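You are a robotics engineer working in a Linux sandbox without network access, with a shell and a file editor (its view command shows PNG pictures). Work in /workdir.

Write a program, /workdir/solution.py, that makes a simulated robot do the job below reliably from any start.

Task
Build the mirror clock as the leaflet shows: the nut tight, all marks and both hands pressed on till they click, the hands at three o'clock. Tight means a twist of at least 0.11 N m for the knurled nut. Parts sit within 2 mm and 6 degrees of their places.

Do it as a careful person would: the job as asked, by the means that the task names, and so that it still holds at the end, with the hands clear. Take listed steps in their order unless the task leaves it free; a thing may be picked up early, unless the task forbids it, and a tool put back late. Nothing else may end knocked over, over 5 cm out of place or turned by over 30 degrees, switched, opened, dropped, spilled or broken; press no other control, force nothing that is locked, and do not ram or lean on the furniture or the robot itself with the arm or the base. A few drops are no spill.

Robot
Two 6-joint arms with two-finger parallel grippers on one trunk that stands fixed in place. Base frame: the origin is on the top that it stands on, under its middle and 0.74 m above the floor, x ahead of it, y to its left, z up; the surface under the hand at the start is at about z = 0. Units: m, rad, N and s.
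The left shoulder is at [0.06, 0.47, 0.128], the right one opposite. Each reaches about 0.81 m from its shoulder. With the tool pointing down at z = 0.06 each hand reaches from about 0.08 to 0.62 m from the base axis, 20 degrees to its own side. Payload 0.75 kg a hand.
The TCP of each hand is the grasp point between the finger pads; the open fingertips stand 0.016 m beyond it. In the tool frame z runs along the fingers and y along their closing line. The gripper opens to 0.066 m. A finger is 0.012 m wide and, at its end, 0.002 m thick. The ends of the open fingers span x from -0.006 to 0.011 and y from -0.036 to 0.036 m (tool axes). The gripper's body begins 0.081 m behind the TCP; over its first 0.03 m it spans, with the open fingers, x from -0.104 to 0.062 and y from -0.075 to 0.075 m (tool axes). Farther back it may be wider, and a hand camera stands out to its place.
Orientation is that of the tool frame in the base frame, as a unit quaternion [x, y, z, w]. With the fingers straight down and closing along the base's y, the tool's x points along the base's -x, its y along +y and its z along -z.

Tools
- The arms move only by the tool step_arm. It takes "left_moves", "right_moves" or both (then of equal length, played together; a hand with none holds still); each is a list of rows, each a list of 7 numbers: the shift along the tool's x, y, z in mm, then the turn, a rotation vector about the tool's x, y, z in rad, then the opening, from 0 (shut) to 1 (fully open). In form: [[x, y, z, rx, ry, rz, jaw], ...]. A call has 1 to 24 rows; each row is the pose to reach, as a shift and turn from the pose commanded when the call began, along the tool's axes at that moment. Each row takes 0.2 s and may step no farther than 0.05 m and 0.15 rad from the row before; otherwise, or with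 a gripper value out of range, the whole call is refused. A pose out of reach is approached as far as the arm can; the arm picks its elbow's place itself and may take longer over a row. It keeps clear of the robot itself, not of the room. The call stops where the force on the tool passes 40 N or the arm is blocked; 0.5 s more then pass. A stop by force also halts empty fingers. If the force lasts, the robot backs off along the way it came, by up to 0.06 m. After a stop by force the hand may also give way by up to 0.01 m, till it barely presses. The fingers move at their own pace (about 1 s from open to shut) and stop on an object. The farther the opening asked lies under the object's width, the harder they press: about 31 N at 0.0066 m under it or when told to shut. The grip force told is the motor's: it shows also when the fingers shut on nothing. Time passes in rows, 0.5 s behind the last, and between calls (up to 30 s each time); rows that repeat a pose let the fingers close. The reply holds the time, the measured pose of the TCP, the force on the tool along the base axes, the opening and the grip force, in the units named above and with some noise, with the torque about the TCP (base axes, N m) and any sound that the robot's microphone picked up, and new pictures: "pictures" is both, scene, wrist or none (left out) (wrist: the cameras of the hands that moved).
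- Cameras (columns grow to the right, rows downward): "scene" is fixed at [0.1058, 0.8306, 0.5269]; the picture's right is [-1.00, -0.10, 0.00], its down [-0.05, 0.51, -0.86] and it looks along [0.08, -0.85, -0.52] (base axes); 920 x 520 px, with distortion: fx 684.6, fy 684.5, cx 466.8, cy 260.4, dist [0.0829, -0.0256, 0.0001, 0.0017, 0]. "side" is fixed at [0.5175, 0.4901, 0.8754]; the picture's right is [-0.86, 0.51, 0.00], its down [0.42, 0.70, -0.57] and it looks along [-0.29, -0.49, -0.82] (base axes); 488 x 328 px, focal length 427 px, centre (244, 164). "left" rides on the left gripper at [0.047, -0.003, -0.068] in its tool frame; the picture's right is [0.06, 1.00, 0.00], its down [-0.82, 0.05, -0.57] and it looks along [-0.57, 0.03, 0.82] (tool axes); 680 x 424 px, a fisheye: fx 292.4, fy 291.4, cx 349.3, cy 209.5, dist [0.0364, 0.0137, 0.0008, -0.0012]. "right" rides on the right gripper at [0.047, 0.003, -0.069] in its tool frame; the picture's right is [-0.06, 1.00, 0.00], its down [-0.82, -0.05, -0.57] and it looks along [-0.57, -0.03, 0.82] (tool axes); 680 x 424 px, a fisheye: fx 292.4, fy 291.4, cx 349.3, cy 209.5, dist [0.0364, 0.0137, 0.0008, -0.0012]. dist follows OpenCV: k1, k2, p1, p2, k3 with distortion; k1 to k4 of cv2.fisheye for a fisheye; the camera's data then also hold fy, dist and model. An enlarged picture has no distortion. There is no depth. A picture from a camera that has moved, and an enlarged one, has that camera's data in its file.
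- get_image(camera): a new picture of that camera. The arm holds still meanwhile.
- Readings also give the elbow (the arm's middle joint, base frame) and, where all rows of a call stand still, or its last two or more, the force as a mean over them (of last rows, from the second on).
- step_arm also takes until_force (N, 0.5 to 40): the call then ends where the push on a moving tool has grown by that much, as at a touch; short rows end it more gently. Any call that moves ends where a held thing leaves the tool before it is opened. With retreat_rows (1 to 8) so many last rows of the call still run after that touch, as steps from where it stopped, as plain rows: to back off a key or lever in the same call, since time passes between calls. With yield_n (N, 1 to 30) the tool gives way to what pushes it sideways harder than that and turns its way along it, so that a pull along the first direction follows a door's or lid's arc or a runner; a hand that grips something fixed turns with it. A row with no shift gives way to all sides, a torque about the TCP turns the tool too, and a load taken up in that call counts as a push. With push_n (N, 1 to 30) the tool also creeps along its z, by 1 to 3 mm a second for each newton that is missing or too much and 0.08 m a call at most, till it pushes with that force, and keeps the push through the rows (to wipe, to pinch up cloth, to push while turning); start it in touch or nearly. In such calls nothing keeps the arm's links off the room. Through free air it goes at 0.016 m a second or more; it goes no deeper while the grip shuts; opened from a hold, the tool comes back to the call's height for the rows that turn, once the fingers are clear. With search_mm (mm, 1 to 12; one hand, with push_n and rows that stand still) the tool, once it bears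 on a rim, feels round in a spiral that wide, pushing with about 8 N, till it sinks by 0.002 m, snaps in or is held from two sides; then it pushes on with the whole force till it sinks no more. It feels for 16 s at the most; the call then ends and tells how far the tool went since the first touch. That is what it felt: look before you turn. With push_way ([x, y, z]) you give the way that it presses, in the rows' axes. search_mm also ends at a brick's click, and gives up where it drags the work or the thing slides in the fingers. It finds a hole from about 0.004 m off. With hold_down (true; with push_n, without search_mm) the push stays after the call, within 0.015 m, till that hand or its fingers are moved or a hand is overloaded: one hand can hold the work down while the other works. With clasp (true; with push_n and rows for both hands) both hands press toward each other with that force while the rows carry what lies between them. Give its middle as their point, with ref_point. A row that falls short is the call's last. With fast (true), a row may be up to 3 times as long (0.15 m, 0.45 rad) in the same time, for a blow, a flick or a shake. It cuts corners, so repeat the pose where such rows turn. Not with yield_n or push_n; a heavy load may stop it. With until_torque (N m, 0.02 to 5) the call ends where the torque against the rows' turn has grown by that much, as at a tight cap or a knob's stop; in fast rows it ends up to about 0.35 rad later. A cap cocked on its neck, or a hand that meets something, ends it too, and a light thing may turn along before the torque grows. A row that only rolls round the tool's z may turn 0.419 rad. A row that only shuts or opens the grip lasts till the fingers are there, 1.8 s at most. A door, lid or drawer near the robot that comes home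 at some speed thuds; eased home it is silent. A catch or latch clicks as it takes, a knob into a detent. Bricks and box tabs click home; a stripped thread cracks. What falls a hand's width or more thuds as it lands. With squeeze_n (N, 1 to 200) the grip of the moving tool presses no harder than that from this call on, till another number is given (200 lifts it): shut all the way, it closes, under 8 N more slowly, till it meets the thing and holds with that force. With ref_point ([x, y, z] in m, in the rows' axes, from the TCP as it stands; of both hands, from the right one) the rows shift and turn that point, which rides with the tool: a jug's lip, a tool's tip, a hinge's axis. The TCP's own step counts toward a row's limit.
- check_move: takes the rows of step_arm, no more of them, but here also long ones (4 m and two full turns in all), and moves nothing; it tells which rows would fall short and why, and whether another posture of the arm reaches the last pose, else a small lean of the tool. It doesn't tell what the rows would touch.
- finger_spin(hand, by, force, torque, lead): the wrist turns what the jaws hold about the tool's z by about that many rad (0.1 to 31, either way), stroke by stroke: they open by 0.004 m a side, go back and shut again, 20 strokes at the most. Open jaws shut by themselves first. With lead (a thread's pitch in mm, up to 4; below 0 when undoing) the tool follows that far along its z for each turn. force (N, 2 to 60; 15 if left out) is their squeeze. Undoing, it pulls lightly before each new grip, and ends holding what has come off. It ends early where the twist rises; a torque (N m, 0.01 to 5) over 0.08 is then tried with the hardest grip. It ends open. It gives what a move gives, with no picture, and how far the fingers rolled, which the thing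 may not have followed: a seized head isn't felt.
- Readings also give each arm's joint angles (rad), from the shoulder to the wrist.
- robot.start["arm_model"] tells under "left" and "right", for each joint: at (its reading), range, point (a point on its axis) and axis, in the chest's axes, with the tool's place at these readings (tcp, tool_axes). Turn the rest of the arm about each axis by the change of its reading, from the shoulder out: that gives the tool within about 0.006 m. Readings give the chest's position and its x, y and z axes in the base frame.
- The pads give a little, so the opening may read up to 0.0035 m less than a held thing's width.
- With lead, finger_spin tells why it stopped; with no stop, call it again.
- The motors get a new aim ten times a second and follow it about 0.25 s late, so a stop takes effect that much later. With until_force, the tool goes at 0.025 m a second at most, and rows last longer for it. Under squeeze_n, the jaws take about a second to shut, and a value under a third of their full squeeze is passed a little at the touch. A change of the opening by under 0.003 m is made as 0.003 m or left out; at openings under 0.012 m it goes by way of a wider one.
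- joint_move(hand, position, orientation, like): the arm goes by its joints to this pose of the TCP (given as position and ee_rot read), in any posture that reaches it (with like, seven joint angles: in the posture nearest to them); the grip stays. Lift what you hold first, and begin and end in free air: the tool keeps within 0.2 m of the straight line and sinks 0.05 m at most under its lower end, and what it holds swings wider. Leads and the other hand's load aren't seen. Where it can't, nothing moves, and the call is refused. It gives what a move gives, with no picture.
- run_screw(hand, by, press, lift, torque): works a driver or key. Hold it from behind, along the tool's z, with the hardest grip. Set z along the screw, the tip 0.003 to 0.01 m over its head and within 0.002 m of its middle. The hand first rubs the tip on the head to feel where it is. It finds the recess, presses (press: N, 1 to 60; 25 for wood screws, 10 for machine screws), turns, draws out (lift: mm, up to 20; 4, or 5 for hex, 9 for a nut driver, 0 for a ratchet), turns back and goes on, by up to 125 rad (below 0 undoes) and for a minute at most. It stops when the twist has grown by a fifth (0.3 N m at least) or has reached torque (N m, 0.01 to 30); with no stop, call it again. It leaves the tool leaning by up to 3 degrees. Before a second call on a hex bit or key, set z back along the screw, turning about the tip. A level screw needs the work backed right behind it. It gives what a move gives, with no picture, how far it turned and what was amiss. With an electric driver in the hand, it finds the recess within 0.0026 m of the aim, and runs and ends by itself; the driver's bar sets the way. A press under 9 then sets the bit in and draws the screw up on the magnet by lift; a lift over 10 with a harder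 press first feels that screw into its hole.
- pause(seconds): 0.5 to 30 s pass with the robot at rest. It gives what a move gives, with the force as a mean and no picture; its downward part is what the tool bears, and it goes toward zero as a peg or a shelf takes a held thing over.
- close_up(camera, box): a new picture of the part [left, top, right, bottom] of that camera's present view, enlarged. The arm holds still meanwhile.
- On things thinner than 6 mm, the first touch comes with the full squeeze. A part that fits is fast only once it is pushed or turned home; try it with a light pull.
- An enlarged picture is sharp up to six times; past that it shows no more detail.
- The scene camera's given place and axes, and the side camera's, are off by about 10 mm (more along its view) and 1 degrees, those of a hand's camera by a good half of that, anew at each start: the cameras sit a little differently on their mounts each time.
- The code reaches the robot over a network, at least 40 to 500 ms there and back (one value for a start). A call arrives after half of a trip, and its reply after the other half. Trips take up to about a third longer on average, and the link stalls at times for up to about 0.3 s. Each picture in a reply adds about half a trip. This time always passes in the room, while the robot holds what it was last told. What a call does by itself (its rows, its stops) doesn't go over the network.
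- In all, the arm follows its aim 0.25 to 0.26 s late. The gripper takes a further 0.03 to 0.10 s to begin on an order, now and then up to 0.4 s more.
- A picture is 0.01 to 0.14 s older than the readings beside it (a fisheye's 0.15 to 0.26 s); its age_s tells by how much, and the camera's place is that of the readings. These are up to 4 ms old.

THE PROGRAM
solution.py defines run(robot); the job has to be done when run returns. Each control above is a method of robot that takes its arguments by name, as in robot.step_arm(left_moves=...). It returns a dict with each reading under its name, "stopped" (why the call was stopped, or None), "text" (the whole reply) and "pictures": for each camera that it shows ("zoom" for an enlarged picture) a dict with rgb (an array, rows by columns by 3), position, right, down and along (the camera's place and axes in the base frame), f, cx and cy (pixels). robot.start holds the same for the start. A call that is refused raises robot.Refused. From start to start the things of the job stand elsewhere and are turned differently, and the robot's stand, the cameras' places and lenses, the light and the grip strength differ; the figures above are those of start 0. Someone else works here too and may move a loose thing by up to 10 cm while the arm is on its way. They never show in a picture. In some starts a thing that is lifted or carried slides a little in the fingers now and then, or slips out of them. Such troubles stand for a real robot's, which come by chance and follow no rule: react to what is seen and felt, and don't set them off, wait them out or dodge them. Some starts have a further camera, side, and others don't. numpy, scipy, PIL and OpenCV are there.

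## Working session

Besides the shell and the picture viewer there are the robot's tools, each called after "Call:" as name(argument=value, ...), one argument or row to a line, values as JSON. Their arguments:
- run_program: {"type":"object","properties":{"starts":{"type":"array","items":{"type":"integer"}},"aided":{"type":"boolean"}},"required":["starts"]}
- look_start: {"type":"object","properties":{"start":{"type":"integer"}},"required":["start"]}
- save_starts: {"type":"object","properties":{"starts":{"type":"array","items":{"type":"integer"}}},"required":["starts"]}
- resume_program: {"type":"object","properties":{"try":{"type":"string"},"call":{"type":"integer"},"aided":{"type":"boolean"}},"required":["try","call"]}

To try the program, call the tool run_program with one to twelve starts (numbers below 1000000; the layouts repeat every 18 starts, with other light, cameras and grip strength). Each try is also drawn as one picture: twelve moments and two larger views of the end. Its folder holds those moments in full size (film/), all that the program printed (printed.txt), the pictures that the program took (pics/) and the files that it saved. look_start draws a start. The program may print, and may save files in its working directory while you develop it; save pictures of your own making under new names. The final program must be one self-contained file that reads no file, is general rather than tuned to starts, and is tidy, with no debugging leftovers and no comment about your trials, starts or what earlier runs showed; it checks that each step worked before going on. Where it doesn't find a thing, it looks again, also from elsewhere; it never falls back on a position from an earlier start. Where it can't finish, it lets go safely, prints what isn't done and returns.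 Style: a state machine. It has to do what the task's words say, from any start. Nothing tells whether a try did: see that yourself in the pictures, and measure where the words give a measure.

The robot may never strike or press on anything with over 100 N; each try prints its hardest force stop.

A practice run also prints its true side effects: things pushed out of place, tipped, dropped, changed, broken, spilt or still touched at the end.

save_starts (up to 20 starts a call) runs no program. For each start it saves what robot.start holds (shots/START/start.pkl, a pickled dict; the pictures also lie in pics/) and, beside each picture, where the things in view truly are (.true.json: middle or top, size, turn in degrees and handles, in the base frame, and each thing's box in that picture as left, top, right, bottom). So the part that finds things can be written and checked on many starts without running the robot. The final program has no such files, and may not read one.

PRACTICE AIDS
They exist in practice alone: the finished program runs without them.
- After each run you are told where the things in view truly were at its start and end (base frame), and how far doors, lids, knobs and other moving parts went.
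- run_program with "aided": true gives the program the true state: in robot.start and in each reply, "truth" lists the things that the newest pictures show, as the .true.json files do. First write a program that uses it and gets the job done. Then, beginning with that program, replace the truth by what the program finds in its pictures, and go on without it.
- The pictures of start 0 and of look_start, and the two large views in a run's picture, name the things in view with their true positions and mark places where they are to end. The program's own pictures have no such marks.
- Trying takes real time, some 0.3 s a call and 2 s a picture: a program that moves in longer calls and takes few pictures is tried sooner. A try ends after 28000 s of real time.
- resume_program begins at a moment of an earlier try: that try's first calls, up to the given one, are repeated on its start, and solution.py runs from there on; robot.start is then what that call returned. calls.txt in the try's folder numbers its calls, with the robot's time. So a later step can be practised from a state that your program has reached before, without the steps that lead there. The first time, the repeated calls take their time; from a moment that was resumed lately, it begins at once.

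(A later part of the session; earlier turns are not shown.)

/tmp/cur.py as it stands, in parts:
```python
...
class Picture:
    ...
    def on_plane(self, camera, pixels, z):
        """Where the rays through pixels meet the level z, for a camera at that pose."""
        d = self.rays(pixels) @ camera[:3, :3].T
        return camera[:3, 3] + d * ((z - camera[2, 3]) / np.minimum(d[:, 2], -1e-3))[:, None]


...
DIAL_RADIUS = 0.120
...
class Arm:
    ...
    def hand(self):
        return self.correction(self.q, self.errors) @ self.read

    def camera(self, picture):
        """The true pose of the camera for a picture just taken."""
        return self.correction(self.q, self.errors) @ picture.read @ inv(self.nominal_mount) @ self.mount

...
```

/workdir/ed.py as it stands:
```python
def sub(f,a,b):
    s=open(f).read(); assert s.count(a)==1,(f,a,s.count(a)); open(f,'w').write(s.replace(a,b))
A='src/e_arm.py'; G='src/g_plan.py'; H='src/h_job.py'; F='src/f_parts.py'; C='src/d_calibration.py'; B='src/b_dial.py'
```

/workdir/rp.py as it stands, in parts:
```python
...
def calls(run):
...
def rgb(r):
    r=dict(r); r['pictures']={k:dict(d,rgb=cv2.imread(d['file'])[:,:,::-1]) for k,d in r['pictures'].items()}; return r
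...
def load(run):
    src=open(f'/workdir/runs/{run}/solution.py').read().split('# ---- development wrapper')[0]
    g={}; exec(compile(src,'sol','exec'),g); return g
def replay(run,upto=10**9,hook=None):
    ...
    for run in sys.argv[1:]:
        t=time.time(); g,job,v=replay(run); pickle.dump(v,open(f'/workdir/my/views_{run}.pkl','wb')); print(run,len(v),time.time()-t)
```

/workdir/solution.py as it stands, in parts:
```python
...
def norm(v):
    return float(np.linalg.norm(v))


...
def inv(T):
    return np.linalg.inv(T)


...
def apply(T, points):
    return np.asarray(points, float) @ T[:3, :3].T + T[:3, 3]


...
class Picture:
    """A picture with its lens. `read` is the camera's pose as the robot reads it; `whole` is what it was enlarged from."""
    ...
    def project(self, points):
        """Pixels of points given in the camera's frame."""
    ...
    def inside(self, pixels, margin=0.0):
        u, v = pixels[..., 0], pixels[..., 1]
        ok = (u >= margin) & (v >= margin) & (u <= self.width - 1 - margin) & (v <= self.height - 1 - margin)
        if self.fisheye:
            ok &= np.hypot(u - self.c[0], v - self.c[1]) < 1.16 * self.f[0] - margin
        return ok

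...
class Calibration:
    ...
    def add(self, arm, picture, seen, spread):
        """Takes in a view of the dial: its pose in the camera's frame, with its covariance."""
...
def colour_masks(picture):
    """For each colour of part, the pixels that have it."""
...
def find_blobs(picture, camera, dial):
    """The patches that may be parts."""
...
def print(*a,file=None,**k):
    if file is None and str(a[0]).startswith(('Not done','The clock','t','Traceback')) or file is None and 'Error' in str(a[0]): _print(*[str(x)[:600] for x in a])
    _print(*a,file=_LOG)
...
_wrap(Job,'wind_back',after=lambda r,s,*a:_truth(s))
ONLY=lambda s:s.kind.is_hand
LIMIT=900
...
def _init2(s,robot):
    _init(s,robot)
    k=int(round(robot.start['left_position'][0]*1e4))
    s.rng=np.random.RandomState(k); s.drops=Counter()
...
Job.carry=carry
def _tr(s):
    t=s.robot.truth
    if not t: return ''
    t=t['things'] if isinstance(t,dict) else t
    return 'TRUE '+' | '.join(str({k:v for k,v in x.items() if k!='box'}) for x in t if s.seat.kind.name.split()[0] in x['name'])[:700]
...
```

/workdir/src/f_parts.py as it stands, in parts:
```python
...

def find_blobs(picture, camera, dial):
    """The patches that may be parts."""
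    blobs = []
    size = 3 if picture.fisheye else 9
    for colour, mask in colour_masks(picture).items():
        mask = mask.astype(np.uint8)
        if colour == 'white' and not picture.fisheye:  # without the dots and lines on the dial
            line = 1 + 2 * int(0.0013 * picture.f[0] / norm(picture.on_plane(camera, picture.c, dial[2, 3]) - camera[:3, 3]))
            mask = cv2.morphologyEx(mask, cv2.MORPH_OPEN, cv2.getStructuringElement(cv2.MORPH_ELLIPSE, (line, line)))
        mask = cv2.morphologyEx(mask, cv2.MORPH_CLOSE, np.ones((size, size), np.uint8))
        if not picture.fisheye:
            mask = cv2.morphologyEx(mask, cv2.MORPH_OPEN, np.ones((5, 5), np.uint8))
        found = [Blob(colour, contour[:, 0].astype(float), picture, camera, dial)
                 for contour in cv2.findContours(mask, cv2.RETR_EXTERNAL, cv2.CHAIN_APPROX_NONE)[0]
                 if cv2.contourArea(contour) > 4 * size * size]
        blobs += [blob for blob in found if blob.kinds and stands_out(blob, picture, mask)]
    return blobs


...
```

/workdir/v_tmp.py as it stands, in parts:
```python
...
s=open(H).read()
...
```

Call:
run_program(
  starts=[60,61,62,63,64,65,66,67],
  aided=true,
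)

```text
start 60: the program ran to its end; ended at 428 s after 283 calls; force stops 0; side effects: none; picture: runs/028_start60/film.png
truly, at the start (base frame, m): centre rosette middle [0.368, 0.317, 0.005], turned -2.0 degrees; yellow round mark middle [0.272, -0.292, 0.016], turned -73.0 degrees; green round mark middle [0.29, -0.343, 0.016], turned 90.0 degrees; red diamond mark middle [0.335, -0.262, 0.016], turned -25.0 degrees; green round mark middle [0.193, -0.239, 0.016], turned 61.0 degrees; yellow round mark middle [0.203, -0.372, 0.016], turned 21.0 degrees; red diamond mark middle [0.199, -0.314, 0.016], turned 66.0 degrees; yellow round mark middle [0.272, 0.112, 0.016], turned 29.0 degrees; green round mark middle [0.27, 0.17, 0.016], turned 46.0 degrees; red diamond mark middle [0.27, 0.23, 0.016], turned 63.0 degrees; green round mark middle [0.186, 0.342, 0.008], turned 118.0 degrees; yellow round mark middle [0.041, 0.123, 0.008], turned 36.0 degrees; red diamond mark middle [0.204, 0.149, 0.016], turned 91.0 degrees; knurled nut middle [0.335, -0.33, 0.013], turned -90.0 degrees; hour hand middle [0.378, 0.136, 0.013], turned 6.0 degrees; minute hand middle [0.41, -0.257, 0.015], turned 126.0 degrees
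truly, at the end (base frame, m): centre rosette middle [0.368, 0.317, 0.005], turned -2.0 degrees; yellow round mark middle [0.272, -0.292, 0.016], turned -73.0 degrees; green round mark middle [0.29, -0.343, 0.016], turned 90.0 degrees; red diamond mark middle [0.335, -0.262, 0.016], turned -24.0 degrees; green round mark middle [0.193, -0.239, 0.016], turned 61.0 degrees; yellow round mark middle [0.203, -0.372, 0.016], turned 21.0 degrees; red diamond mark middle [0.199, -0.314, 0.016], turned 66.0 degrees; yellow round mark middle [0.272, 0.112, 0.016], turned 29.0 degrees; green round mark middle [0.27, 0.17, 0.016], turned 46.0 degrees; red diamond mark middle [0.27, 0.23, 0.016], turned 63.0 degrees; green round mark middle [0.186, 0.342, 0.008], turned 118.0 degrees; yellow round mark middle [0.041, 0.123, 0.008], turned 36.0 degrees; red diamond mark middle [0.204, 0.149, 0.016], turned 91.0 degrees; knurled nut middle [0.335, -0.33, 0.013], turned -90.0 degrees; hour hand middle [0.194, -0.022, 0.041], turned 152.0 degrees; minute hand middle [0.41, -0.257, 0.015], turned 126.0 degrees
Not done: hour hand, minute hand
t428 calls 283 pics 86

start 61: the program ran to its end; ended at 419 s after 299 calls; force stops 0; side effects: none; picture: runs/028_start61/film.png
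truly, at the start (base frame, m): centre rosette middle [0.324, 0.349, 0.01], turned 21.0 degrees; yellow round mark middle [0.234, -0.254, 0.016], turned 22.0 degrees; green round mark middle [0.224, -0.302, 0.016], turned -56.0 degrees; red diamond mark middle [0.288, -0.185, 0.016], turned -97.0 degrees; green round mark middle [0.155, -0.213, 0.016], turned 20.0 degrees; yellow round mark middle [0.128, -0.359, 0.012], turned -100.0 degrees; red diamond mark middle [0.12, -0.261, 0.014], turned 96.0 degrees; yellow round mark middle [0.222, 0.162, 0.016], turned 29.0 degrees; green round mark middle [0.204, 0.213, 0.016], turned 71.0 degrees; red diamond mark middle [0.191, 0.317, 0.016], turned -87.0 degrees; green round mark middle [0.156, 0.243, 0.016], turned 133.0 degrees; yellow round mark middle [0.015, 0.129, 0.008], turned 120.0 degrees; red diamond mark middle [0.133, 0.16, 0.016], turned -170.0 degrees; knurled nut middle [0.313, -0.312, 0.013], turned -155.0 degrees; hour hand middle [0.3, 0.18, 0.013], turned -41.0 degrees; minute hand middle [0.388, -0.212, 0.015], turned -135.0 degrees
truly, at the end (base frame, m): centre rosette middle [0.324, 0.349, 0.01], turned 21.0 degrees; yellow round mark middle [0.234, -0.254, 0.016], turned 22.0 degrees; green round mark middle [0.224, -0.302, 0.016], turned -56.0 degrees; red diamond mark middle [0.288, -0.185, 0.016], turned -97.0 degrees; green round mark middle [0.155, -0.213, 0.016], turned 20.0 degrees; yellow round mark middle [0.128, -0.359, 0.012], turned -100.0 degrees; red diamond mark middle [0.12, -0.261, 0.014], turned 97.0 degrees; yellow round mark middle [0.222, 0.162, 0.016], turned 29.0 degrees; green round mark middle [0.204, 0.213, 0.016], turned 70.0 degrees; red diamond mark middle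 [0.191, 0.317, 0.016], turned -87.0 degrees; green round mark middle [0.156, 0.243, 0.016], turned 133.0 degrees; yellow round mark middle [0.015, 0.129, 0.008], turned 120.0 degrees; red diamond mark middle [0.133, 0.16, 0.016], turned -170.0 degrees; knurled nut middle [0.313, -0.312, 0.012], turned -155.0 degrees; hour hand middle [0.261, -0.027, 0.062], turned -89.0 degrees; minute hand middle [0.297, -0.001, 0.073], turned -88.0 degrees
The clock is built.
t419 calls 299 pics 76

start 62: the program ran to its end; ended at 383 s after 262 calls; force stops 0; side effects: none; picture: runs/028_start62/film.png
truly, at the start (base frame, m): centre rosette middle [0.431, 0.294, 0.013], turned -27.0 degrees; yellow round mark middle [0.272, -0.192, 0.016], turned -73.0 degrees; green round mark middle [0.231, -0.281, 0.016], turned 12.0 degrees; red diamond mark middle [0.343, -0.122, 0.016], turned -179.0 degrees; green round mark middle [0.19, -0.106, 0.016], turned -157.0 degrees; yellow round mark middle [0.165, -0.303, 0.012], turned 156.0 degrees; red diamond mark middle [0.163, -0.151, 0.012], turned 29.0 degrees; yellow round mark middle [0.272, 0.187, 0.016], turned 98.0 degrees; green round mark middle [0.267, 0.291, 0.016], turned -32.0 degrees; red diamond mark middle [0.276, 0.359, 0.016], turned -77.0 degrees; green round mark middle [0.156, 0.375, 0.011], turned -87.0 degrees; yellow round mark middle [0.2, 0.293, 0.016], turned -13.0 degrees; red diamond mark middle [0.065, 0.154, 0.008], turned 163.0 degrees; knurled nut middle [0.313, -0.256, 0.013], turned 106.0 degrees; hour hand middle [0.335, 0.225, 0.013], turned -1.0 degrees; minute hand middle [0.389, -0.141, 0.015], turned -1.0 degrees
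truly, at the end (base frame, m): centre rosette middle [0.431, 0.294, 0.013], turned -27.0 degrees; yellow round mark middle [0.272, -0.192, 0.016], turned -73.0 degrees; green round mark middle [0.231, -0.281, 0.016], turned 12.0 degrees; red diamond mark middle [0.343, -0.122, 0.016], turned -179.0 degrees; green round mark middle [0.19, -0.106, 0.016], turned -157.0 degrees; yellow round mark middle [0.165, -0.303, 0.012], turned 156.0 degrees; red diamond mark middle [0.163, -0.151, 0.012], turned 29.0 degrees; yellow round mark middle [0.272, 0.187, 0.016], turned 98.0 degrees; green round mark middle [0.267, 0.291, 0.016], turned -32.0 degrees; red diamond mark middle [0.276, 0.359, 0.016], turned -77.0 degrees; green round mark middle [0.156, 0.375, 0.011], turned -87.0 degrees; yellow round mark middle [0.2, 0.293, 0.016], turned -13.0 degrees; red diamond mark middle [0.065, 0.154, 0.008], turned 163.0 degrees; knurled nut middle [0.313, -0.256, 0.013], turned 106.0 degrees; hour hand middle [0.218, 0.123, 0.041], turned 144.0 degrees; minute hand middle [0.389, -0.141, 0.015], turned -1.0 degrees
Not done: hour hand, minute hand
t383 calls 262 pics 78

start 63: the program ran to its end; ended at 443 s after 257 calls; force stops 0; side effects: none; picture: runs/028_start63/film.png
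truly, at the start (base frame, m): centre rosette middle [0.429, 0.35, 0.013], turned 175.0 degrees; yellow round mark middle [0.271, -0.178, 0.016], turned 83.0 degrees; green round mark middle [0.295, -0.293, 0.016], turned 138.0 degrees; red diamond mark middle [0.344, -0.136, 0.016], turned -83.0 degrees; green round mark middle [0.182, -0.107, 0.016], turned 85.0 degrees; yellow round mark middle [0.187, -0.266, 0.016], turned -119.0 degrees; red diamond mark middle [0.205, -0.177, 0.016], turned -14.0 degrees; yellow round mark middle [0.28, 0.217, 0.016], turned 83.0 degrees; green round mark middle [0.27, 0.27, 0.016], turned 46.0 degrees; red diamond mark middle [0.28, 0.37, 0.016], turned -132.0 degrees; green round mark middle [0.195, 0.421, 0.008], turned 166.0 degrees; yellow round mark middle [0.149, 0.277, 0.008], turned -122.0 degrees; red diamond mark middle [0.12, 0.152, 0.008], turned 176.0 degrees; knurled nut middle [0.325, -0.195, 0.013], turned 17.0 degrees; hour hand middle [0.344, 0.229, 0.013], turned 157.0 degrees; minute hand middle [0.396, -0.185, 0.015], turned -170.0 degrees
truly, at the end (base frame, m): centre rosette middle [0.429, 0.35, 0.013], turned 175.0 degrees; yellow round mark middle [0.271, -0.178, 0.016], turned 83.0 degrees; green round mark middle [0.295, -0.293, 0.016], turned 138.0 degrees; red diamond mark middle [0.344, -0.136, 0.016], turned -83.0 degrees; green round mark middle [0.182, -0.107, 0.016], turned 85.0 degrees; yellow round mark middle [0.187, -0.266, 0.016], turned -119.0 degrees; red diamond mark middle [0.205, -0.177, 0.016], turned -14.0 degrees; yellow round mark middle [0.28, 0.217, 0.016], turned 83.0 degrees; green round mark middle [0.27, 0.27, 0.016], turned 46.0 degrees; red diamond mark middle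 [0.28, 0.37, 0.016], turned -132.0 degrees; green round mark middle [0.195, 0.421, 0.008], turned 166.0 degrees; yellow round mark middle [0.149, 0.277, 0.008], turned -122.0 degrees; red diamond mark middle [0.12, 0.152, 0.008], turned 176.0 degrees; knurled nut middle [0.325, -0.195, 0.013], turned 17.0 degrees; hour hand middle [0.396, 0.129, 0.041], turned 41.0 degrees; minute hand middle [0.396, -0.185, 0.015], turned -170.0 degrees
Not done: hour hand, minute hand
t443 calls 257 pics 76

start 64: the program ran to its end; ended at 597 s after 377 calls; force stops 0; side effects: none; picture: runs/028_start64/film.png
truly, at the start (base frame, m): centre rosette middle [0.311, 0.328, 0.013], turned 13.0 degrees; yellow round mark middle [0.222, -0.242, 0.016], turned -73.0 degrees; green round mark middle [0.218, -0.342, 0.016], turned 86.0 degrees; red diamond mark middle [0.28, -0.212, 0.016], turned -90.0 degrees; green round mark middle [0.156, -0.185, 0.016], turned 61.0 degrees; yellow round mark middle [0.126, -0.317, 0.016], turned -103.0 degrees; red diamond mark middle [0.165, -0.24, 0.016], turned 12.0 degrees; yellow round mark middle [0.222, 0.162, 0.016], turned 29.0 degrees; green round mark middle [0.22, 0.22, 0.016], turned 46.0 degrees; red diamond mark middle [0.189, 0.289, 0.016], turned 65.0 degrees; green round mark middle [0.136, 0.291, 0.016], turned -76.0 degrees; yellow round mark middle [0.021, 0.196, 0.008], turned 86.0 degrees; red diamond mark middle [0.064, 0.115, 0.008], turned -113.0 degrees; knurled nut middle [0.285, -0.28, 0.013], turned -90.0 degrees; hour hand middle [0.261, 0.162, 0.013], turned 87.0 degrees; minute hand middle [0.382, -0.241, 0.015], turned -168.0 degrees
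truly, at the end (base frame, m): centre rosette middle [0.311, 0.328, 0.013], turned 13.0 degrees; yellow round mark middle [0.222, -0.242, 0.016], turned -73.0 degrees; green round mark middle [0.218, -0.342, 0.016], turned 86.0 degrees; red diamond mark middle [0.28, -0.212, 0.016], turned -90.0 degrees; green round mark middle [0.156, -0.185, 0.016], turned 61.0 degrees; yellow round mark middle [0.126, -0.317, 0.016], turned -103.0 degrees; red diamond mark middle [0.165, -0.24, 0.016], turned 12.0 degrees; yellow round mark middle [0.222, 0.162, 0.016], turned 29.0 degrees; green round mark middle [0.22, 0.22, 0.016], turned 46.0 degrees; red diamond mark middle [0.189, 0.289, 0.016], turned 65.0 degrees; green round mark middle [0.136, 0.291, 0.016], turned -76.0 degrees; yellow round mark middle [0.021, 0.196, 0.008], turned 86.0 degrees; red diamond mark middle [0.064, 0.115, 0.008], turned -113.0 degrees; knurled nut middle [0.285, -0.28, 0.012], turned -90.0 degrees; hour hand middle [0.258, -0.033, 0.062], turned -90.0 degrees; minute hand middle [0.293, -0.01, 0.073], turned -92.0 degrees
The clock is built.
t597 calls 377 pics 98

start 65: the program ran to its end; ended at 837 s after 498 calls; force stops 0; side effects: none; picture: runs/028_start65/film.png
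truly, at the start (base frame, m): centre rosette middle [0.427, 0.195, 0.013], turned -176.0 degrees; yellow round mark middle [0.272, -0.342, 0.016], turned -73.0 degrees; green round mark middle [0.232, -0.467, 0.011], turned 177.0 degrees; red diamond mark middle [0.348, -0.274, 0.016], turned -6.0 degrees; green round mark middle [0.213, -0.27, 0.016], turned 97.0 degrees; yellow round mark middle [0.177, -0.466, 0.011], turned -173.0 degrees; red diamond mark middle [0.215, -0.34, 0.016], turned 12.0 degrees; yellow round mark middle [0.272, 0.062, 0.016], turned 29.0 degrees; green round mark middle [0.27, 0.12, 0.016], turned 46.0 degrees; red diamond mark middle [0.27, 0.18, 0.016], turned 63.0 degrees; green round mark middle [0.218, 0.205, 0.016], turned 152.0 degrees; yellow round mark middle [0.115, 0.109, 0.008], turned 101.0 degrees; red diamond mark middle [0.164, 0.095, 0.012], turned -160.0 degrees; knurled nut middle [0.333, -0.454, 0.011], turned -72.0 degrees; hour hand middle [0.325, 0.081, 0.013], turned 117.0 degrees; minute hand middle [0.396, -0.335, 0.015], turned -170.0 degrees
truly, at the end (base frame, m): centre rosette middle [0.427, 0.195, 0.013], turned -176.0 degrees; yellow round mark middle [0.272, -0.342, 0.016], turned -73.0 degrees; green round mark middle [0.232, -0.467, 0.011], turned 177.0 degrees; red diamond mark middle [0.348, -0.274, 0.016], turned -6.0 degrees; green round mark middle [0.213, -0.27, 0.016], turned 97.0 degrees; yellow round mark middle [0.177, -0.466, 0.011], turned -173.0 degrees; red diamond mark middle [0.215, -0.34, 0.016], turned 12.0 degrees; yellow round mark middle [0.272, 0.062, 0.016], turned 29.0 degrees; green round mark middle [0.27, 0.12, 0.016], turned 46.0 degrees; red diamond mark middle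 [0.27, 0.18, 0.016], turned 63.0 degrees; green round mark middle [0.218, 0.205, 0.016], turned 152.0 degrees; yellow round mark middle [0.115, 0.109, 0.008], turned 101.0 degrees; red diamond mark middle [0.164, 0.095, 0.012], turned -160.0 degrees; knurled nut middle [0.333, -0.454, 0.011], turned -72.0 degrees; hour hand middle [0.307, -0.134, 0.062], turned -91.0 degrees; minute hand middle [0.343, -0.109, 0.073], turned -87.0 degrees
The clock is built.
t837 calls 498 pics 140

start 66: the program ran to its end; ended at 612 s after 453 calls; force stops 0; side effects: none; picture: runs/028_start66/film.png
truly, at the start (base frame, m): centre rosette middle [0.289, 0.242, 0.013], turned -156.0 degrees; yellow round mark middle [0.197, -0.231, 0.016], turned -20.0 degrees; green round mark middle [0.204, -0.302, 0.016], turned 37.0 degrees; red diamond mark middle [0.22, -0.182, 0.016], turned -39.0 degrees; green round mark middle [0.135, -0.162, 0.016], turned -161.0 degrees; yellow round mark middle [0.127, -0.332, 0.016], turned -167.0 degrees; red diamond mark middle [0.078, -0.273, 0.016], turned -139.0 degrees; yellow round mark middle [0.172, 0.162, 0.016], turned 29.0 degrees; green round mark middle [0.17, 0.22, 0.016], turned 46.0 degrees; red diamond mark middle [0.17, 0.28, 0.016], turned 63.0 degrees; green round mark middle [0.15, 0.329, 0.016], turned 48.0 degrees; yellow round mark middle [0.091, 0.235, 0.016], turned -153.0 degrees; red diamond mark middle [0.104, 0.169, 0.016], turned -18.0 degrees; knurled nut middle [0.245, -0.347, 0.013], turned -174.0 degrees; hour hand middle [0.292, 0.159, 0.013], turned 175.0 degrees; minute hand middle [0.294, -0.207, 0.015], turned 41.0 degrees
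truly, at the end (base frame, m): centre rosette middle [0.289, 0.242, 0.013], turned -156.0 degrees; yellow round mark middle [0.197, -0.231, 0.016], turned -20.0 degrees; green round mark middle [0.204, -0.302, 0.016], turned 37.0 degrees; red diamond mark middle [0.22, -0.182, 0.016], turned -39.0 degrees; green round mark middle [0.135, -0.162, 0.016], turned -161.0 degrees; yellow round mark middle [0.127, -0.332, 0.016], turned -167.0 degrees; red diamond mark middle [0.078, -0.273, 0.016], turned -139.0 degrees; yellow round mark middle [0.172, 0.162, 0.016], turned 29.0 degrees; green round mark middle [0.17, 0.22, 0.016], turned 46.0 degrees; red diamond mark middle [0.17, 0.28, 0.016], turned 63.0 degrees; green round mark middle [0.15, 0.329, 0.016], turned 48.0 degrees; yellow round mark middle [0.091, 0.235, 0.016], turned -153.0 degrees; red diamond mark middle [0.104, 0.169, 0.016], turned -18.0 degrees; knurled nut middle [0.245, -0.347, 0.013], turned -174.0 degrees; hour hand middle [0.207, -0.037, 0.062], turned -90.0 degrees; minute hand middle [0.243, -0.013, 0.073], turned -91.0 degrees
The clock is built.
t612 calls 453 pics 113

start 67: the program ran to its end; ended at 588 s after 333 calls; force stops 0; side effects: none; picture: runs/028_start67/film.png
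truly, at the start (base frame, m): centre rosette middle [0.421, 0.207, 0.013], turned 165.0 degrees; yellow round mark middle [0.271, -0.256, 0.016], turned -11.0 degrees; green round mark middle [0.283, -0.323, 0.016], turned -78.0 degrees; red diamond mark middle [0.341, -0.215, 0.016], turned 94.0 degrees; green round mark middle [0.218, -0.23, 0.016], turned -22.0 degrees; yellow round mark middle [0.232, -0.317, 0.016], turned -38.0 degrees; red diamond mark middle [0.167, -0.277, 0.013], turned 5.0 degrees; yellow round mark middle [0.272, 0.112, 0.016], turned 29.0 degrees; green round mark middle [0.252, 0.182, 0.016], turned -79.0 degrees; red diamond mark middle [0.275, 0.262, 0.016], turned 175.0 degrees; green round mark middle [0.211, 0.216, 0.016], turned -8.0 degrees; yellow round mark middle [0.086, 0.149, 0.008], turned -173.0 degrees; red diamond mark middle [0.158, 0.054, 0.008], turned -105.0 degrees; knurled nut middle [0.348, -0.293, 0.013], turned 54.0 degrees; hour hand middle [0.41, 0.12, 0.013], turned -42.0 degrees; minute hand middle [0.396, -0.285, 0.015], turned -170.0 degrees
truly, at the end (base frame, m): centre rosette middle [0.421, 0.207, 0.013], turned 165.0 degrees; yellow round mark middle [0.271, -0.256, 0.016], turned -11.0 degrees; green round mark middle [0.283, -0.323, 0.016], turned -78.0 degrees; red diamond mark middle [0.341, -0.215, 0.016], turned 94.0 degrees; green round mark middle [0.22, -0.236, 0.016], turned -18.0 degrees; yellow round mark middle [0.232, -0.317, 0.016], turned -38.0 degrees; red diamond mark middle [0.167, -0.277, 0.013], turned 5.0 degrees; yellow round mark middle [0.272, 0.112, 0.016], turned 29.0 degrees; green round mark middle [0.252, 0.182, 0.016], turned -79.0 degrees; red diamond mark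 middle [0.275, 0.262, 0.016], turned 175.0 degrees; green round mark middle [0.211, 0.216, 0.016], turned -8.0 degrees; yellow round mark middle [0.086, 0.149, 0.008], turned -173.0 degrees; red diamond mark middle [0.158, 0.054, 0.008], turned -105.0 degrees; knurled nut middle [0.348, -0.293, 0.012], turned 54.0 degrees; hour hand middle [0.304, -0.092, 0.062], turned -92.0 degrees; minute hand middle [0.341, -0.071, 0.073], turned -93.0 degrees
The clock is built.
t587 calls 333 pics 84
```

```bash
cd /workdir; for s in 60 61 62 63 64 65 66 67; do echo "#### $s"; grep -v '^  \[' runs/028_start$s/log.txt | grep -E '^(== (look|survey|pick|press|recover|set_down)|!!|STAGED|NOSTAGE|recognise)' | cut -c1-110 | awk 'f||/STAGE/{f=1;print}' | sed -E 's/ call[0-9]+ w[0-9]+//' | head -34; done
```

```text
#### 60
STAGED under [390.2, 75.2, 8.0] t0.0 y-95.6
== look l hour hand t132 at [390.6, 60.5, 14.0]
recognise hour hand s0.87 [390.3, 77.4, 9.4] t0.0 y-96.3
== pick l hour hand t136
STAGED over [218.7, -32.9, 36.0] t0.0 y157.5
== look r hour hand t179 at [355.5, -56.7, 42.0]
== look r hour hand t184 at [-72.1, -172.7, 14.0]
== survey r hour hand t192
== survey l hour hand t232
== look r hour hand t265 at [180.1, -41.5, 14.0]
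== survey r hour hand t270
== look r hour hand t318 at [200.9, -20.6, 42.0]
== survey r hour hand t323
== look r hour hand t364 at [177.1, -45.6, 14.0]
== survey r hour hand t368
== look r hour hand t408 at [370.7, -59.2, 42.0]
== look r hour hand t412 at [180.0, -41.4, 14.0]
== look r hour hand t417 at [360.3, -65.6, 42.0]
#### 61
STAGED under [332.8, 110.6, 8.0] t0.0 y-141.8
== look l hour hand t125 at [327.6, 105.2, 14.0]
recognise hour hand s0.97 [331.7, 112.3, 10.5] t0.1 y-142.6
== pick l hour hand t128
STAGED over [329.0, 55.5, 36.0] t0.0 y53.4
== survey l hour hand t168
== look l hour hand t208 at [343.8, 71.4, 42.0]
recognise hour hand s0.84 [329.3, 57.6, 37.6] t0.1 y53.3
== pick l hour hand t213
== press l hour hand t253
== look r minute hand t274 at [386.5, -217.3, 14.0]
recognise minute hand s0.93 [363.2, -190.4, 9.1] t0.1 y-46.1
== pick r minute hand t277
STAGED under [219.3, -150.8, 8.0] t0.0 y73.7
== look r minute hand t314 at [226.8, -140.9, 14.0]
recognise minute hand s0.93 [218.0, -153.1, 9.7] t0.1 y61.1
== pick r minute hand t318
STAGED over [191.7, -81.0, 36.0] t0.0 y-139.4
== look r minute hand t351 at [152.5, -104.2, 14.0]
recognise minute hand s0.79 [190.6, -82.6, 35.9] t0.2 y-138.5
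== pick r minute hand t355
== press r minute hand t395
#### 62
STAGED under [380.2, 176.7, 8.0] t0.0 y-104.8
== look l hour hand t126 at [375.4, 162.6, 14.0]
recognise hour hand s0.90 [379.1, 177.7, 9.1] t0.0 y-102.4
== pick l hour hand t130
STAGED over [236.9, 105.1, 36.0] t0.0 y144.1
== survey l hour hand t166
== look l hour hand t209 at [169.8, -71.9, 14.0]
== survey l hour hand t215
== survey r hour hand t250
== look l hour hand t292 at [222.5, 124.9, 42.0]
== look l hour hand t296 at [228.2, 105.8, 14.0]
== look r hour hand t304 at [140.4, -117.7, 14.0]
== survey r hour hand t308
== survey l hour hand t344
#### 63
STAGED under [313.2, 194.5, 8.0] t0.0 y-127.2
== look l hour hand t148 at [299.0, 178.9, 14.0]
recognise hour hand s0.88 [312.9, 195.7, 8.3] t0.3 y-125.6
== pick l hour hand t152
STAGED over [377.8, 108.6, 36.0] t0.0 y43.5
== survey l hour hand t196
== look l hour hand t245 at [413.2, 100.6, 14.0]
== survey l hour hand t250
== look l hour hand t296 at [164.3, 93.6, 14.0]
== look l hour hand t301 at [358.6, 44.1, 42.0]
== survey l hour hand t306
== survey r hour hand t355
== survey l hour hand t397
#### 64
STAGED under [187.8, 127.5, 8.0] t0.0 y-89.8
== look l hour hand t145 at [188.2, 108.9, 14.0]
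recognise hour hand s0.93 [186.3, 130.3, 10.4] t0.2 y-88.5
== pick l hour hand t149
STAGED over [188.5, -76.6, 36.0] t0.0 y-144.6
== look l hour hand t185 at [313.0, -5.4, 42.0]
== look r hour hand t196 at [259.2, -51.0, 42.0]
== survey r hour hand t201
== look l hour hand t241 at [161.2, -63.0, 14.0]
== look r hour hand t256 at [302.7, -8.2, 42.0]
== survey r hour hand t261
== look r hour hand t305 at [170.6, -88.3, 42.0]
recognise hour hand s0.70 [187.2, -76.5, 36.7] t0.2 y-146.9
== pick r hour hand t332
== press r hour hand t387
== look r minute hand t411 at [375.8, -241.9, 14.0]
recognise minute hand s0.91 [370.6, -206.0, 8.3] t0.2 y-78.9
== pick r minute hand t416
STAGED under [323.5, -148.0, 8.0] t0.0 y129.2
== look r minute hand t459 at [310.0, -139.2, 14.0]
recognise minute hand s0.92 [321.0, -148.7, 9.1] t0.1 y128.1
== pick r minute hand t463
STAGED over [350.8, 16.8, 36.0] t0.0 y7.0
== look l minute hand t509 at [390.6, 27.9, 14.0]
recognise minute hand s0.85 [350.0, 15.1, 35.5] t0.2 y8.7
== pick l minute hand t514
== press l minute hand t569
#### 65
STAGED under [333.0, 31.6, 8.0] t0.0 y-81.1
== look r hour hand t161 at [337.1, 23.3, 14.0]
== look l hour hand t190 at [105.0, 239.4, 14.0]
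== survey l hour hand t194
== look r hour hand t237 at [334.7, 24.7, 14.0]
== survey r hour hand t260
== look r hour hand t304 at [334.0, 24.9, 14.0]
== look l hour hand t332 at [-97.4, 95.2, 14.0]
== survey l hour hand t338
== look r hour hand t386 at [332.5, 22.7, 14.0]
== survey r hour hand t392
== look r hour hand t440 at [334.4, 25.7, 14.0]
recognise hour hand s0.83 [332.0, 31.3, 10.0] t0.2 y-81.6
== pick r hour hand t445
STAGED over [281.1, -16.3, 36.0] t0.0 y120.2
== survey r hour hand t493
== look l hour hand t534 at [264.4, 1.9, 42.0]
recognise hour hand s0.82 [278.8, -13.6, 38.0] t0.2 y124.4
== pick l hour hand t540
== set_down l hour hand t553
== look r hour hand t575 at [266.3, -34.5, 39.2]
recognise hour hand s0.85 [272.9, -57.8, 38.5] t0.3 y106.7
== pick r hour hand t580
== press r hour hand t626
== look r minute hand t650 at [390.5, -334.1, 14.0]
recognise minute hand s0.89 [386.9, -300.4, 8.8] t0.0 y-80.0
== pick r minute hand t656
STAGED under [219.0, 6.5, 8.0] t0.0 y-63.6
== look r minute hand t696 at [223.4, -2.1, 14.0]
recognise minute hand s0.95 [217.5, 4.9, 10.1] t0.0 y-63.6
== pick r minute hand t701
STAGED over [280.9, -204.1, 36.0] t0.0 y-88.7
== look r minute hand t744 at [282.3, -237.1, 14.0]
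recognise minute hand s0.70 [279.3, -206.3, 36.5] t0.1 y-88.9
#### 66
STAGED under [251.2, 144.1, 8.0] t0.0 y-93.9
== look l hour hand t137 at [249.5, 129.0, 14.0]
recognise hour hand s0.91 [250.0, 145.6, 9.3] t0.2 y-95.7
== pick l hour hand t140
STAGED over [139.5, -78.3, 36.0] t0.0 y-164.2
== survey l hour hand t172
== look r hour hand t210 at [95.5, -115.0, 14.0]
== survey r hour hand t215
== survey l hour hand t251
== survey r hour hand t294
== look r hour hand t336 at [93.7, -114.6, 14.0]
== survey r hour hand t341
== look r hour hand t383 at [116.3, -81.6, 42.0]
recognise hour hand s0.82 [137.8, -77.8, 37.2] t0.1 y-165.7
== pick r hour hand t388
== press r hour hand t435
== look r minute hand t456 at [295.2, -207.3, 14.0]
recognise minute hand s0.86 [317.2, -234.6, 9.0] t0.0 y130.4
== pick r minute hand t461
STAGED under [282.7, -149.2, 8.0] t0.0 y142.2
== look r minute hand t497 at [264.9, -142.1, 14.0]
recognise minute hand s0.89 [281.2, -153.1, 9.3] t0.0 y141.4
== pick r minute hand t500
STAGED over [138.6, 57.2, 36.0] t0.0 y165.3
== look r minute hand t536 at [104.5, 68.0, 14.0]
recognise minute hand s0.88 [137.4, 53.0, 35.5] t0.1 y164.9
== pick r minute hand t542
== press r minute hand t587
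#### 67
STAGED under [373.5, 69.9, 8.0] t0.0 y-107.0
== look l hour hand t162 at [374.3, 57.4, 14.0]
recognise hour hand s0.95 [378.2, 76.1, 10.2] t0.1 y-105.4
== pick l hour hand t168
STAGED over [242.4, 4.6, 36.0] t0.0 y151.5
== survey l hour hand t217
== survey r hour hand t263
== look l hour hand t304 at [219.8, 14.8, 42.1]
recognise hour hand s0.86 [242.8, 5.1, 37.2] t0.1 y149.6
== pick l hour hand t310
== press l hour hand t376
== look r minute hand t402 at [391.3, -280.5, 14.0]
recognise minute hand s0.90 [390.0, -255.2, 9.4] t0.0 y-80.9
== pick r minute hand t405
STAGED under [216.1, -184.2, 8.0] t0.0 y30.2
== look r minute hand t451 at [227.9, -182.0, 14.0]
recognise minute hand s0.90 [212.9, -185.1, 9.6] t0.1 y21.8
== pick r minute hand t456
STAGED over [215.3, -95.4, 36.0] t0.0 y-144.8
== look r minute hand t506 at [175.7, -122.0, 14.0]
recognise minute hand s0.80 [212.6, -98.9, 35.2] t0.2 y-143.5
== pick r minute hand t511
== press r minute hand t560
```

```bash
cd /workdir && cat > t49.py <<'E'
# replay 028 runs (with their own experiment code) and keep views
import rp,pickle,sys,re,numpy as np
for run in sys.argv[1:]:
    src=open(f'runs/{run}/solution.py').read()
    lib=src.split('# ---- development wrapper')[0]
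    exp=src[src.index('ONLY=lambda s:s.kind.is_hand'):].split('def _tr(s)')[0]
    def hook(g,job):
        g['say']=lambda *a:None; g['_P']=lambda T:''
        exec(exp,g)
        job.todo=[s for s in job.todo if s.kind.is_hand]
        k=int(round(job.robot.start['left_position'][0]*1e4)); job.rng=np.random.RandomState(k); job.drops=g['Counter']()
    g,job,v=rp.replay(run,hook=hook); pickle.dump(v,open(f'my/views_{run}.pkl','wb')); print(run,len(v))
E
(python3 t49.py 028_start60 028_start62 028_start66 & python3 t49.py 028_start63 028_start64 028_start67; wait) 2>&1 | tail -12
cat > t50.py <<'E'
import pickle,json,cv2,numpy as np,glob,sys
g={}; exec(compile(''.join(open(f).read() for f in sorted(glob.glob('src/[a-y]_*.py'))),'s','exec'),g); globals().update(g)
def pic(v,whole=None):
    d=json.load(open(v['file'][:-4]+'.json')); d['rgb']=cv2.imread(v['file'])[:,:,::-1]; return Picture(d,whole)
tiles=[]
for run,at,a,b in (('60',(.194,-.022),30,70),('62',(.218,.123),30,70),('63',(.396,.129),30,70),('64',(.17,-.088),30,60),('66',(.116,-.082),30,66),('67',(.22,.015),30,50)):
    V=pickle.load(open(f'my/views_028_start{run}.pkl','rb')); seen=set(); n=hit=0
    for v in V[a:b]:
        if v['zoom'] or v['file'] in seen: continue
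        seen.add(v['file']); p=pic(v); cam=v['cam']
        P=apply(inv(cam),[*at,0.04]); u=p.project(P)
        if not p.inside(u,30) or norm(P)>.3: continue
        m=colour_masks(p)['white']
        x,y=u.astype(int); x=np.clip(x,50,629); y=np.clip(y,50,373)
        if m[y-15:y+15,x-15:x+15].sum()<30: continue
        ok=any(bb.colour=='white' and norm(bb.place[:2]-at)<.03 for bb in find_blobs(p,cam,v['dial'])); n+=1; hit+=ok
        if n>4: continue
        aa=p.rgb[y-50:y+50,x-50:x+50,::-1]; bb=np.dstack([m[y-50:y+50,x-50:x+50]*c for c in (255*(not ok),255,255*(not ok))]).astype(np.uint8)
        tiles.append(cv2.resize(np.vstack([aa,bb]),None,fx=1.7,fy=1.7,interpolation=cv2.INTER_NEAREST))
    print(run,hit,'of',n)
while len(tiles)%8: tiles.append(tiles[0]*0)
cv2.imwrite('m.png',np.vstack([np.hstack(tiles[i:i+8]) for i in range(0,len(tiles),8)]))
E
python3 t50.py
```

```text
Not done: hour hand, minute hand
028_start60 96
Not done: hour hand, minute hand
028_start62 84
The clock is built.
028_start66 130
Not done: hour hand, minute hand
028_start63 81
The clock is built.
028_start64 120
The clock is built.
028_start67 99
60 0 of 8
62 0 of 9
63 0 of 4
64 0 of 7
66 0 of 5
67 0 of 4
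```

View /workdir/m.png

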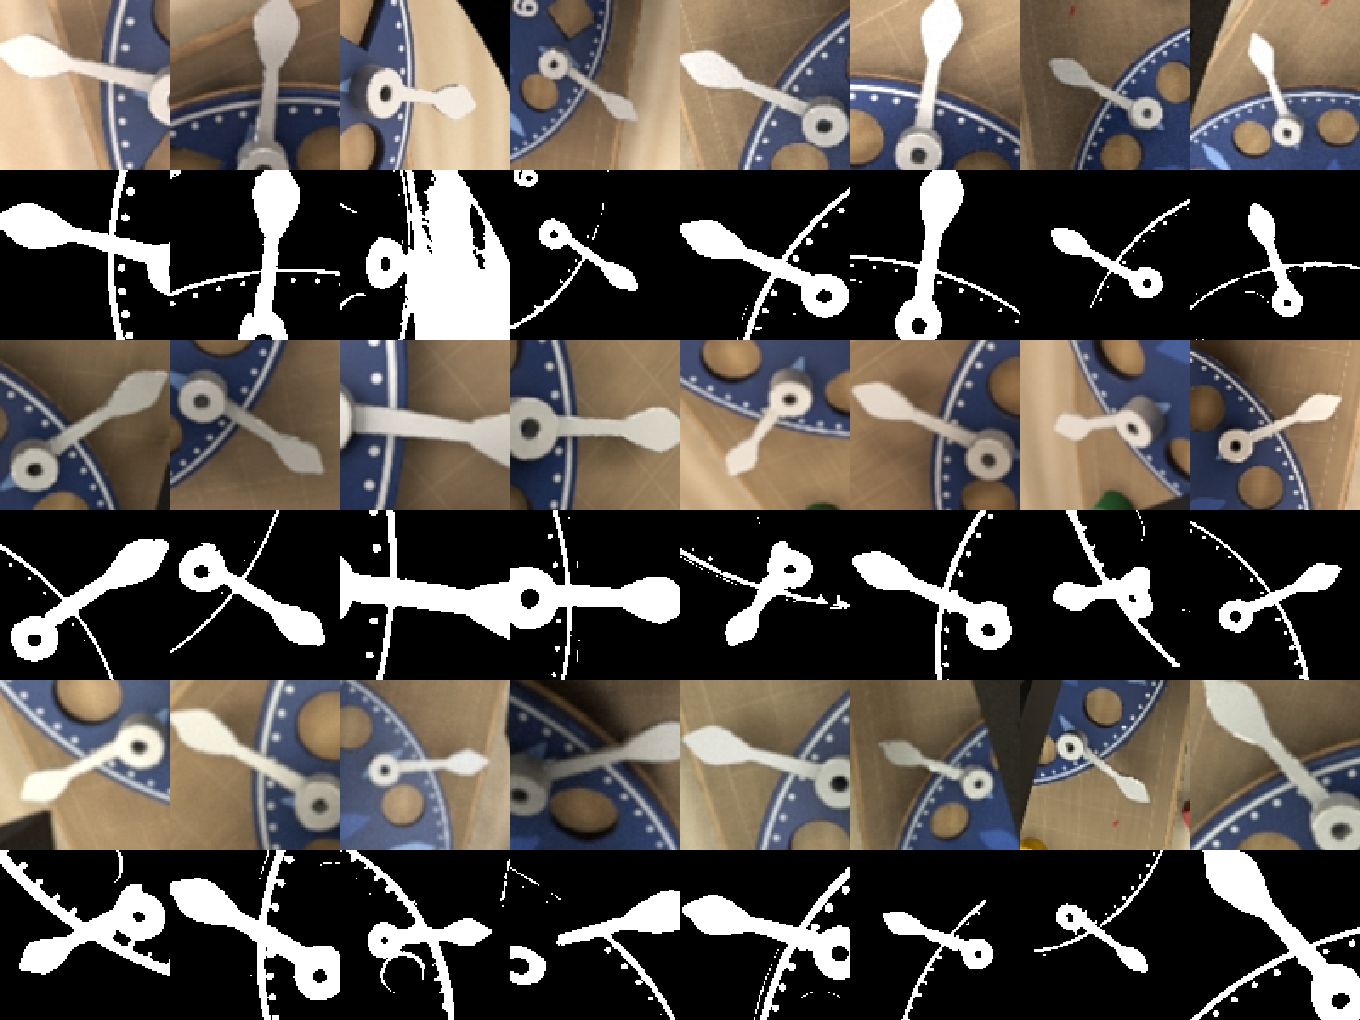

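```bash
cd /workdir && cat > t51.py <<'E'
import pickle,json,cv2,numpy as np,glob,sys
g={}; exec(compile(''.join(open(f).read() for f in sorted(glob.glob('src/[a-y]_*.py'))),'s','exec'),g); globals().update(g)
def pic(v,whole=None):
    d=json.load(open(v['file'][:-4]+'.json')); d['rgb']=cv2.imread(v['file'])[:,:,::-1]; return Picture(d,whole)
tiles=[]; T=Fa=0
for f in sorted(glob.glob('my/views_023*.pkl')):
    s=f[-6:-4]; c=pickle.load(open(f'runs/023_start{s}/calls.pkl','rb'))[2]['truth']; c=c['things'] if isinstance(c,dict) else c
    at=[x['centre'] for x in c if x['name']=='hour hand']
    if not at: continue
    at=np.array(at[0][:2])
    V=pickle.load(open(f,'rb')); seen=set(); t=fa=0
    for v in V:
        if v['zoom'] or v['file'] in seen or v['dial'] is None or v.get('held') is not None or 'nut' in v['done']: continue
        seen.add(v['file']); p=pic(v)
        for b in find_blobs(p,v['cam'],v['dial']):
            if b.colour=='white' and b.uncut and b.distance<.48 and norm(b.place[:2])>.12 and b.place[0]-v['dial'][0,3]<.205 and b.place[0]>-.1:
                if norm(b.place[:2]-at)<.035: t+=1; continue
                fa+=1
                x,y=b.contour.mean(0).astype(int); x=np.clip(x,50,629); y=np.clip(y,50,373)
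                a=p.rgb[:,:,::-1].copy(); cv2.polylines(a,[b.contour.astype(np.int32)],True,(0,0,255),1)
                tiles.append(a[y-50:y+50,x-50:x+50])
    print(s,t,fa,end=' | '); T+=t; Fa+=fa
print('\ntrue',T,'false',Fa)
tiles=tiles[:140]
while len(tiles)%14: tiles.append(tiles[0]*0)
if tiles: cv2.imwrite('m.png',np.vstack([np.hstack(tiles[i:i+14]) for i in range(0,len(tiles),14)]))
E
python3 t51.py
python3 - <<'E'
from ed import *
sub(F,'''        if colour == 'white' and not picture.fisheye:  # without the dots and lines on the dial
            line = 1 + 2 * int(0.0013 * picture.f[0] / norm(picture.on_plane(camera, picture.c, dial[2, 3]) - camera[:3, 3]))
            mask = cv2.morphologyEx(mask, cv2.MORPH_OPEN, cv2.getStructuringElement(cv2.MORPH_ELLIPSE, (line, line)))
''','''        if colour == 'white':
            mask = without_lines(mask, picture, camera, dial)
''')
sub(F,'''def find_blobs(picture, camera, dial):
''','''def without_lines(mask, picture, camera, dial):
    """The white mask without the dial's dots and lines. In a whole picture, what is as thin beside the dial may be a far hand."""
    middle = dial[:3, 3] if picture.fisheye else picture.on_plane(camera, picture.c, dial[2, 3])
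    line = max(1 + 2 * int(0.0013 * picture.f[0] / norm(middle - camera[:3, 3])), 3)
    thick = cv2.morphologyEx(mask, cv2.MORPH_OPEN, cv2.getStructuringElement(cv2.MORPH_ELLIPSE, (line, line)))
    if picture.fisheye:
        thin = np.argwhere(mask > thick)
        beside = np.linalg.norm(picture.on_plane(camera, thin[:, ::-1], dial[2, 3]) - dial[:3, 3], axis=1) > DIAL_RADIUS + 0.005
        thick[tuple(thin[beside].T)] = 1
    return thick


def find_blobs(picture, camera, dial):
''')
E
python3 t50.py; python3 t51.py
```

```text
48 13 2 | 49 17 5 | 50 19 4 | 51 13 3 | 52 15 2 | 53 11 4 | 54 12 4 | 55 12 5 | 56 17 2 | 57 12 3 | 58 13 8 | 59 10 2 | 
true 164 false 44
60 5 of 8
62 4 of 9
63 3 of 4
64 5 of 7
66 0 of 5
67 1 of 4
48 13 1 | 49 17 3 | 50 19 1 | 51 13 4 | 52 15 0 | 53 11 2 | 54 15 3 | 55 14 8 | 56 17 3 | 57 13 2 | 58 13 6 | 59 10 1 | 
true 170 false 34
```

View /workdir/m.png

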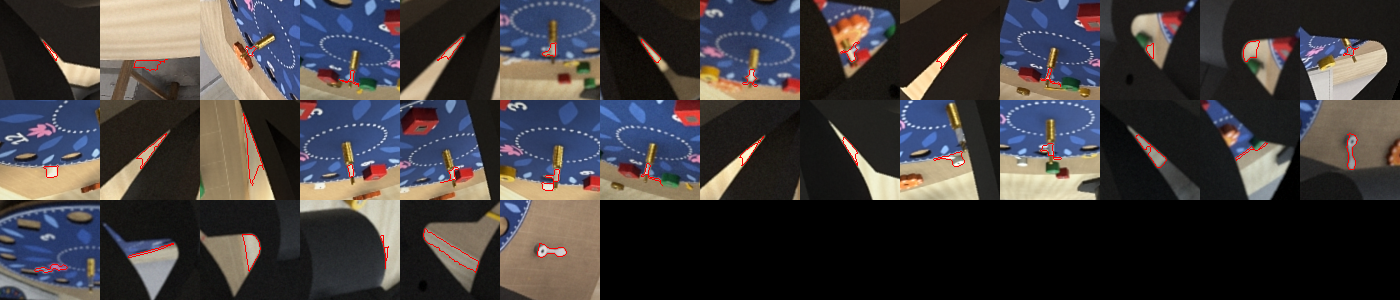

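```bash
cd /workdir && cp src/f_parts.py /tmp/f_parts.py && for v in "1 + 2 * round(0.0013 * picture.f[0] / norm(middle - camera[:3, 3]))" "3 + 2 * int(0.0009 * picture.f[0] / norm(middle - camera[:3, 3]))" "3 + 2 * int(0.0011 * picture.f[0] / norm(middle - camera[:3, 3]))" "3 + 2 * int(0.0013 * picture.f[0] / norm(middle - camera[:3, 3]))"; do cp /tmp/f_parts.py src/f_parts.py; python3 - "$v" <<'E'
import sys
from ed import *
sub(F,"max(1 + 2 * int(0.0013 * picture.f[0] / norm(middle - camera[:3, 3])), 3)",sys.argv[1])
E
echo "$v"; python3 t50.py | tr '\n' ';'; python3 t51.py | tail -1; done; cp /tmp/f_parts.py src/f_parts.py
```

```text
1 + 2 * round(0.0013 * picture.f[0] / norm(middle - camera[:3, 3]))
60 7 of 8;62 7 of 9;63 4 of 4;64 6 of 7;66 2 of 5;67 3 of 4;true 177 false 32
3 + 2 * int(0.0009 * picture.f[0] / norm(middle - camera[:3, 3]))
60 7 of 8;62 7 of 9;63 4 of 4;64 6 of 7;66 2 of 5;67 3 of 4;true 180 false 33
3 + 2 * int(0.0011 * picture.f[0] / norm(middle - camera[:3, 3]))
60 7 of 8;62 7 of 9;63 4 of 4;64 7 of 7;66 2 of 5;67 3 of 4;true 182 false 27
3 + 2 * int(0.0013 * picture.f[0] / norm(middle - camera[:3, 3]))
60 7 of 8;62 8 of 9;63 4 of 4;64 7 of 7;66 2 of 5;67 4 of 4;true 182 false 25
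```

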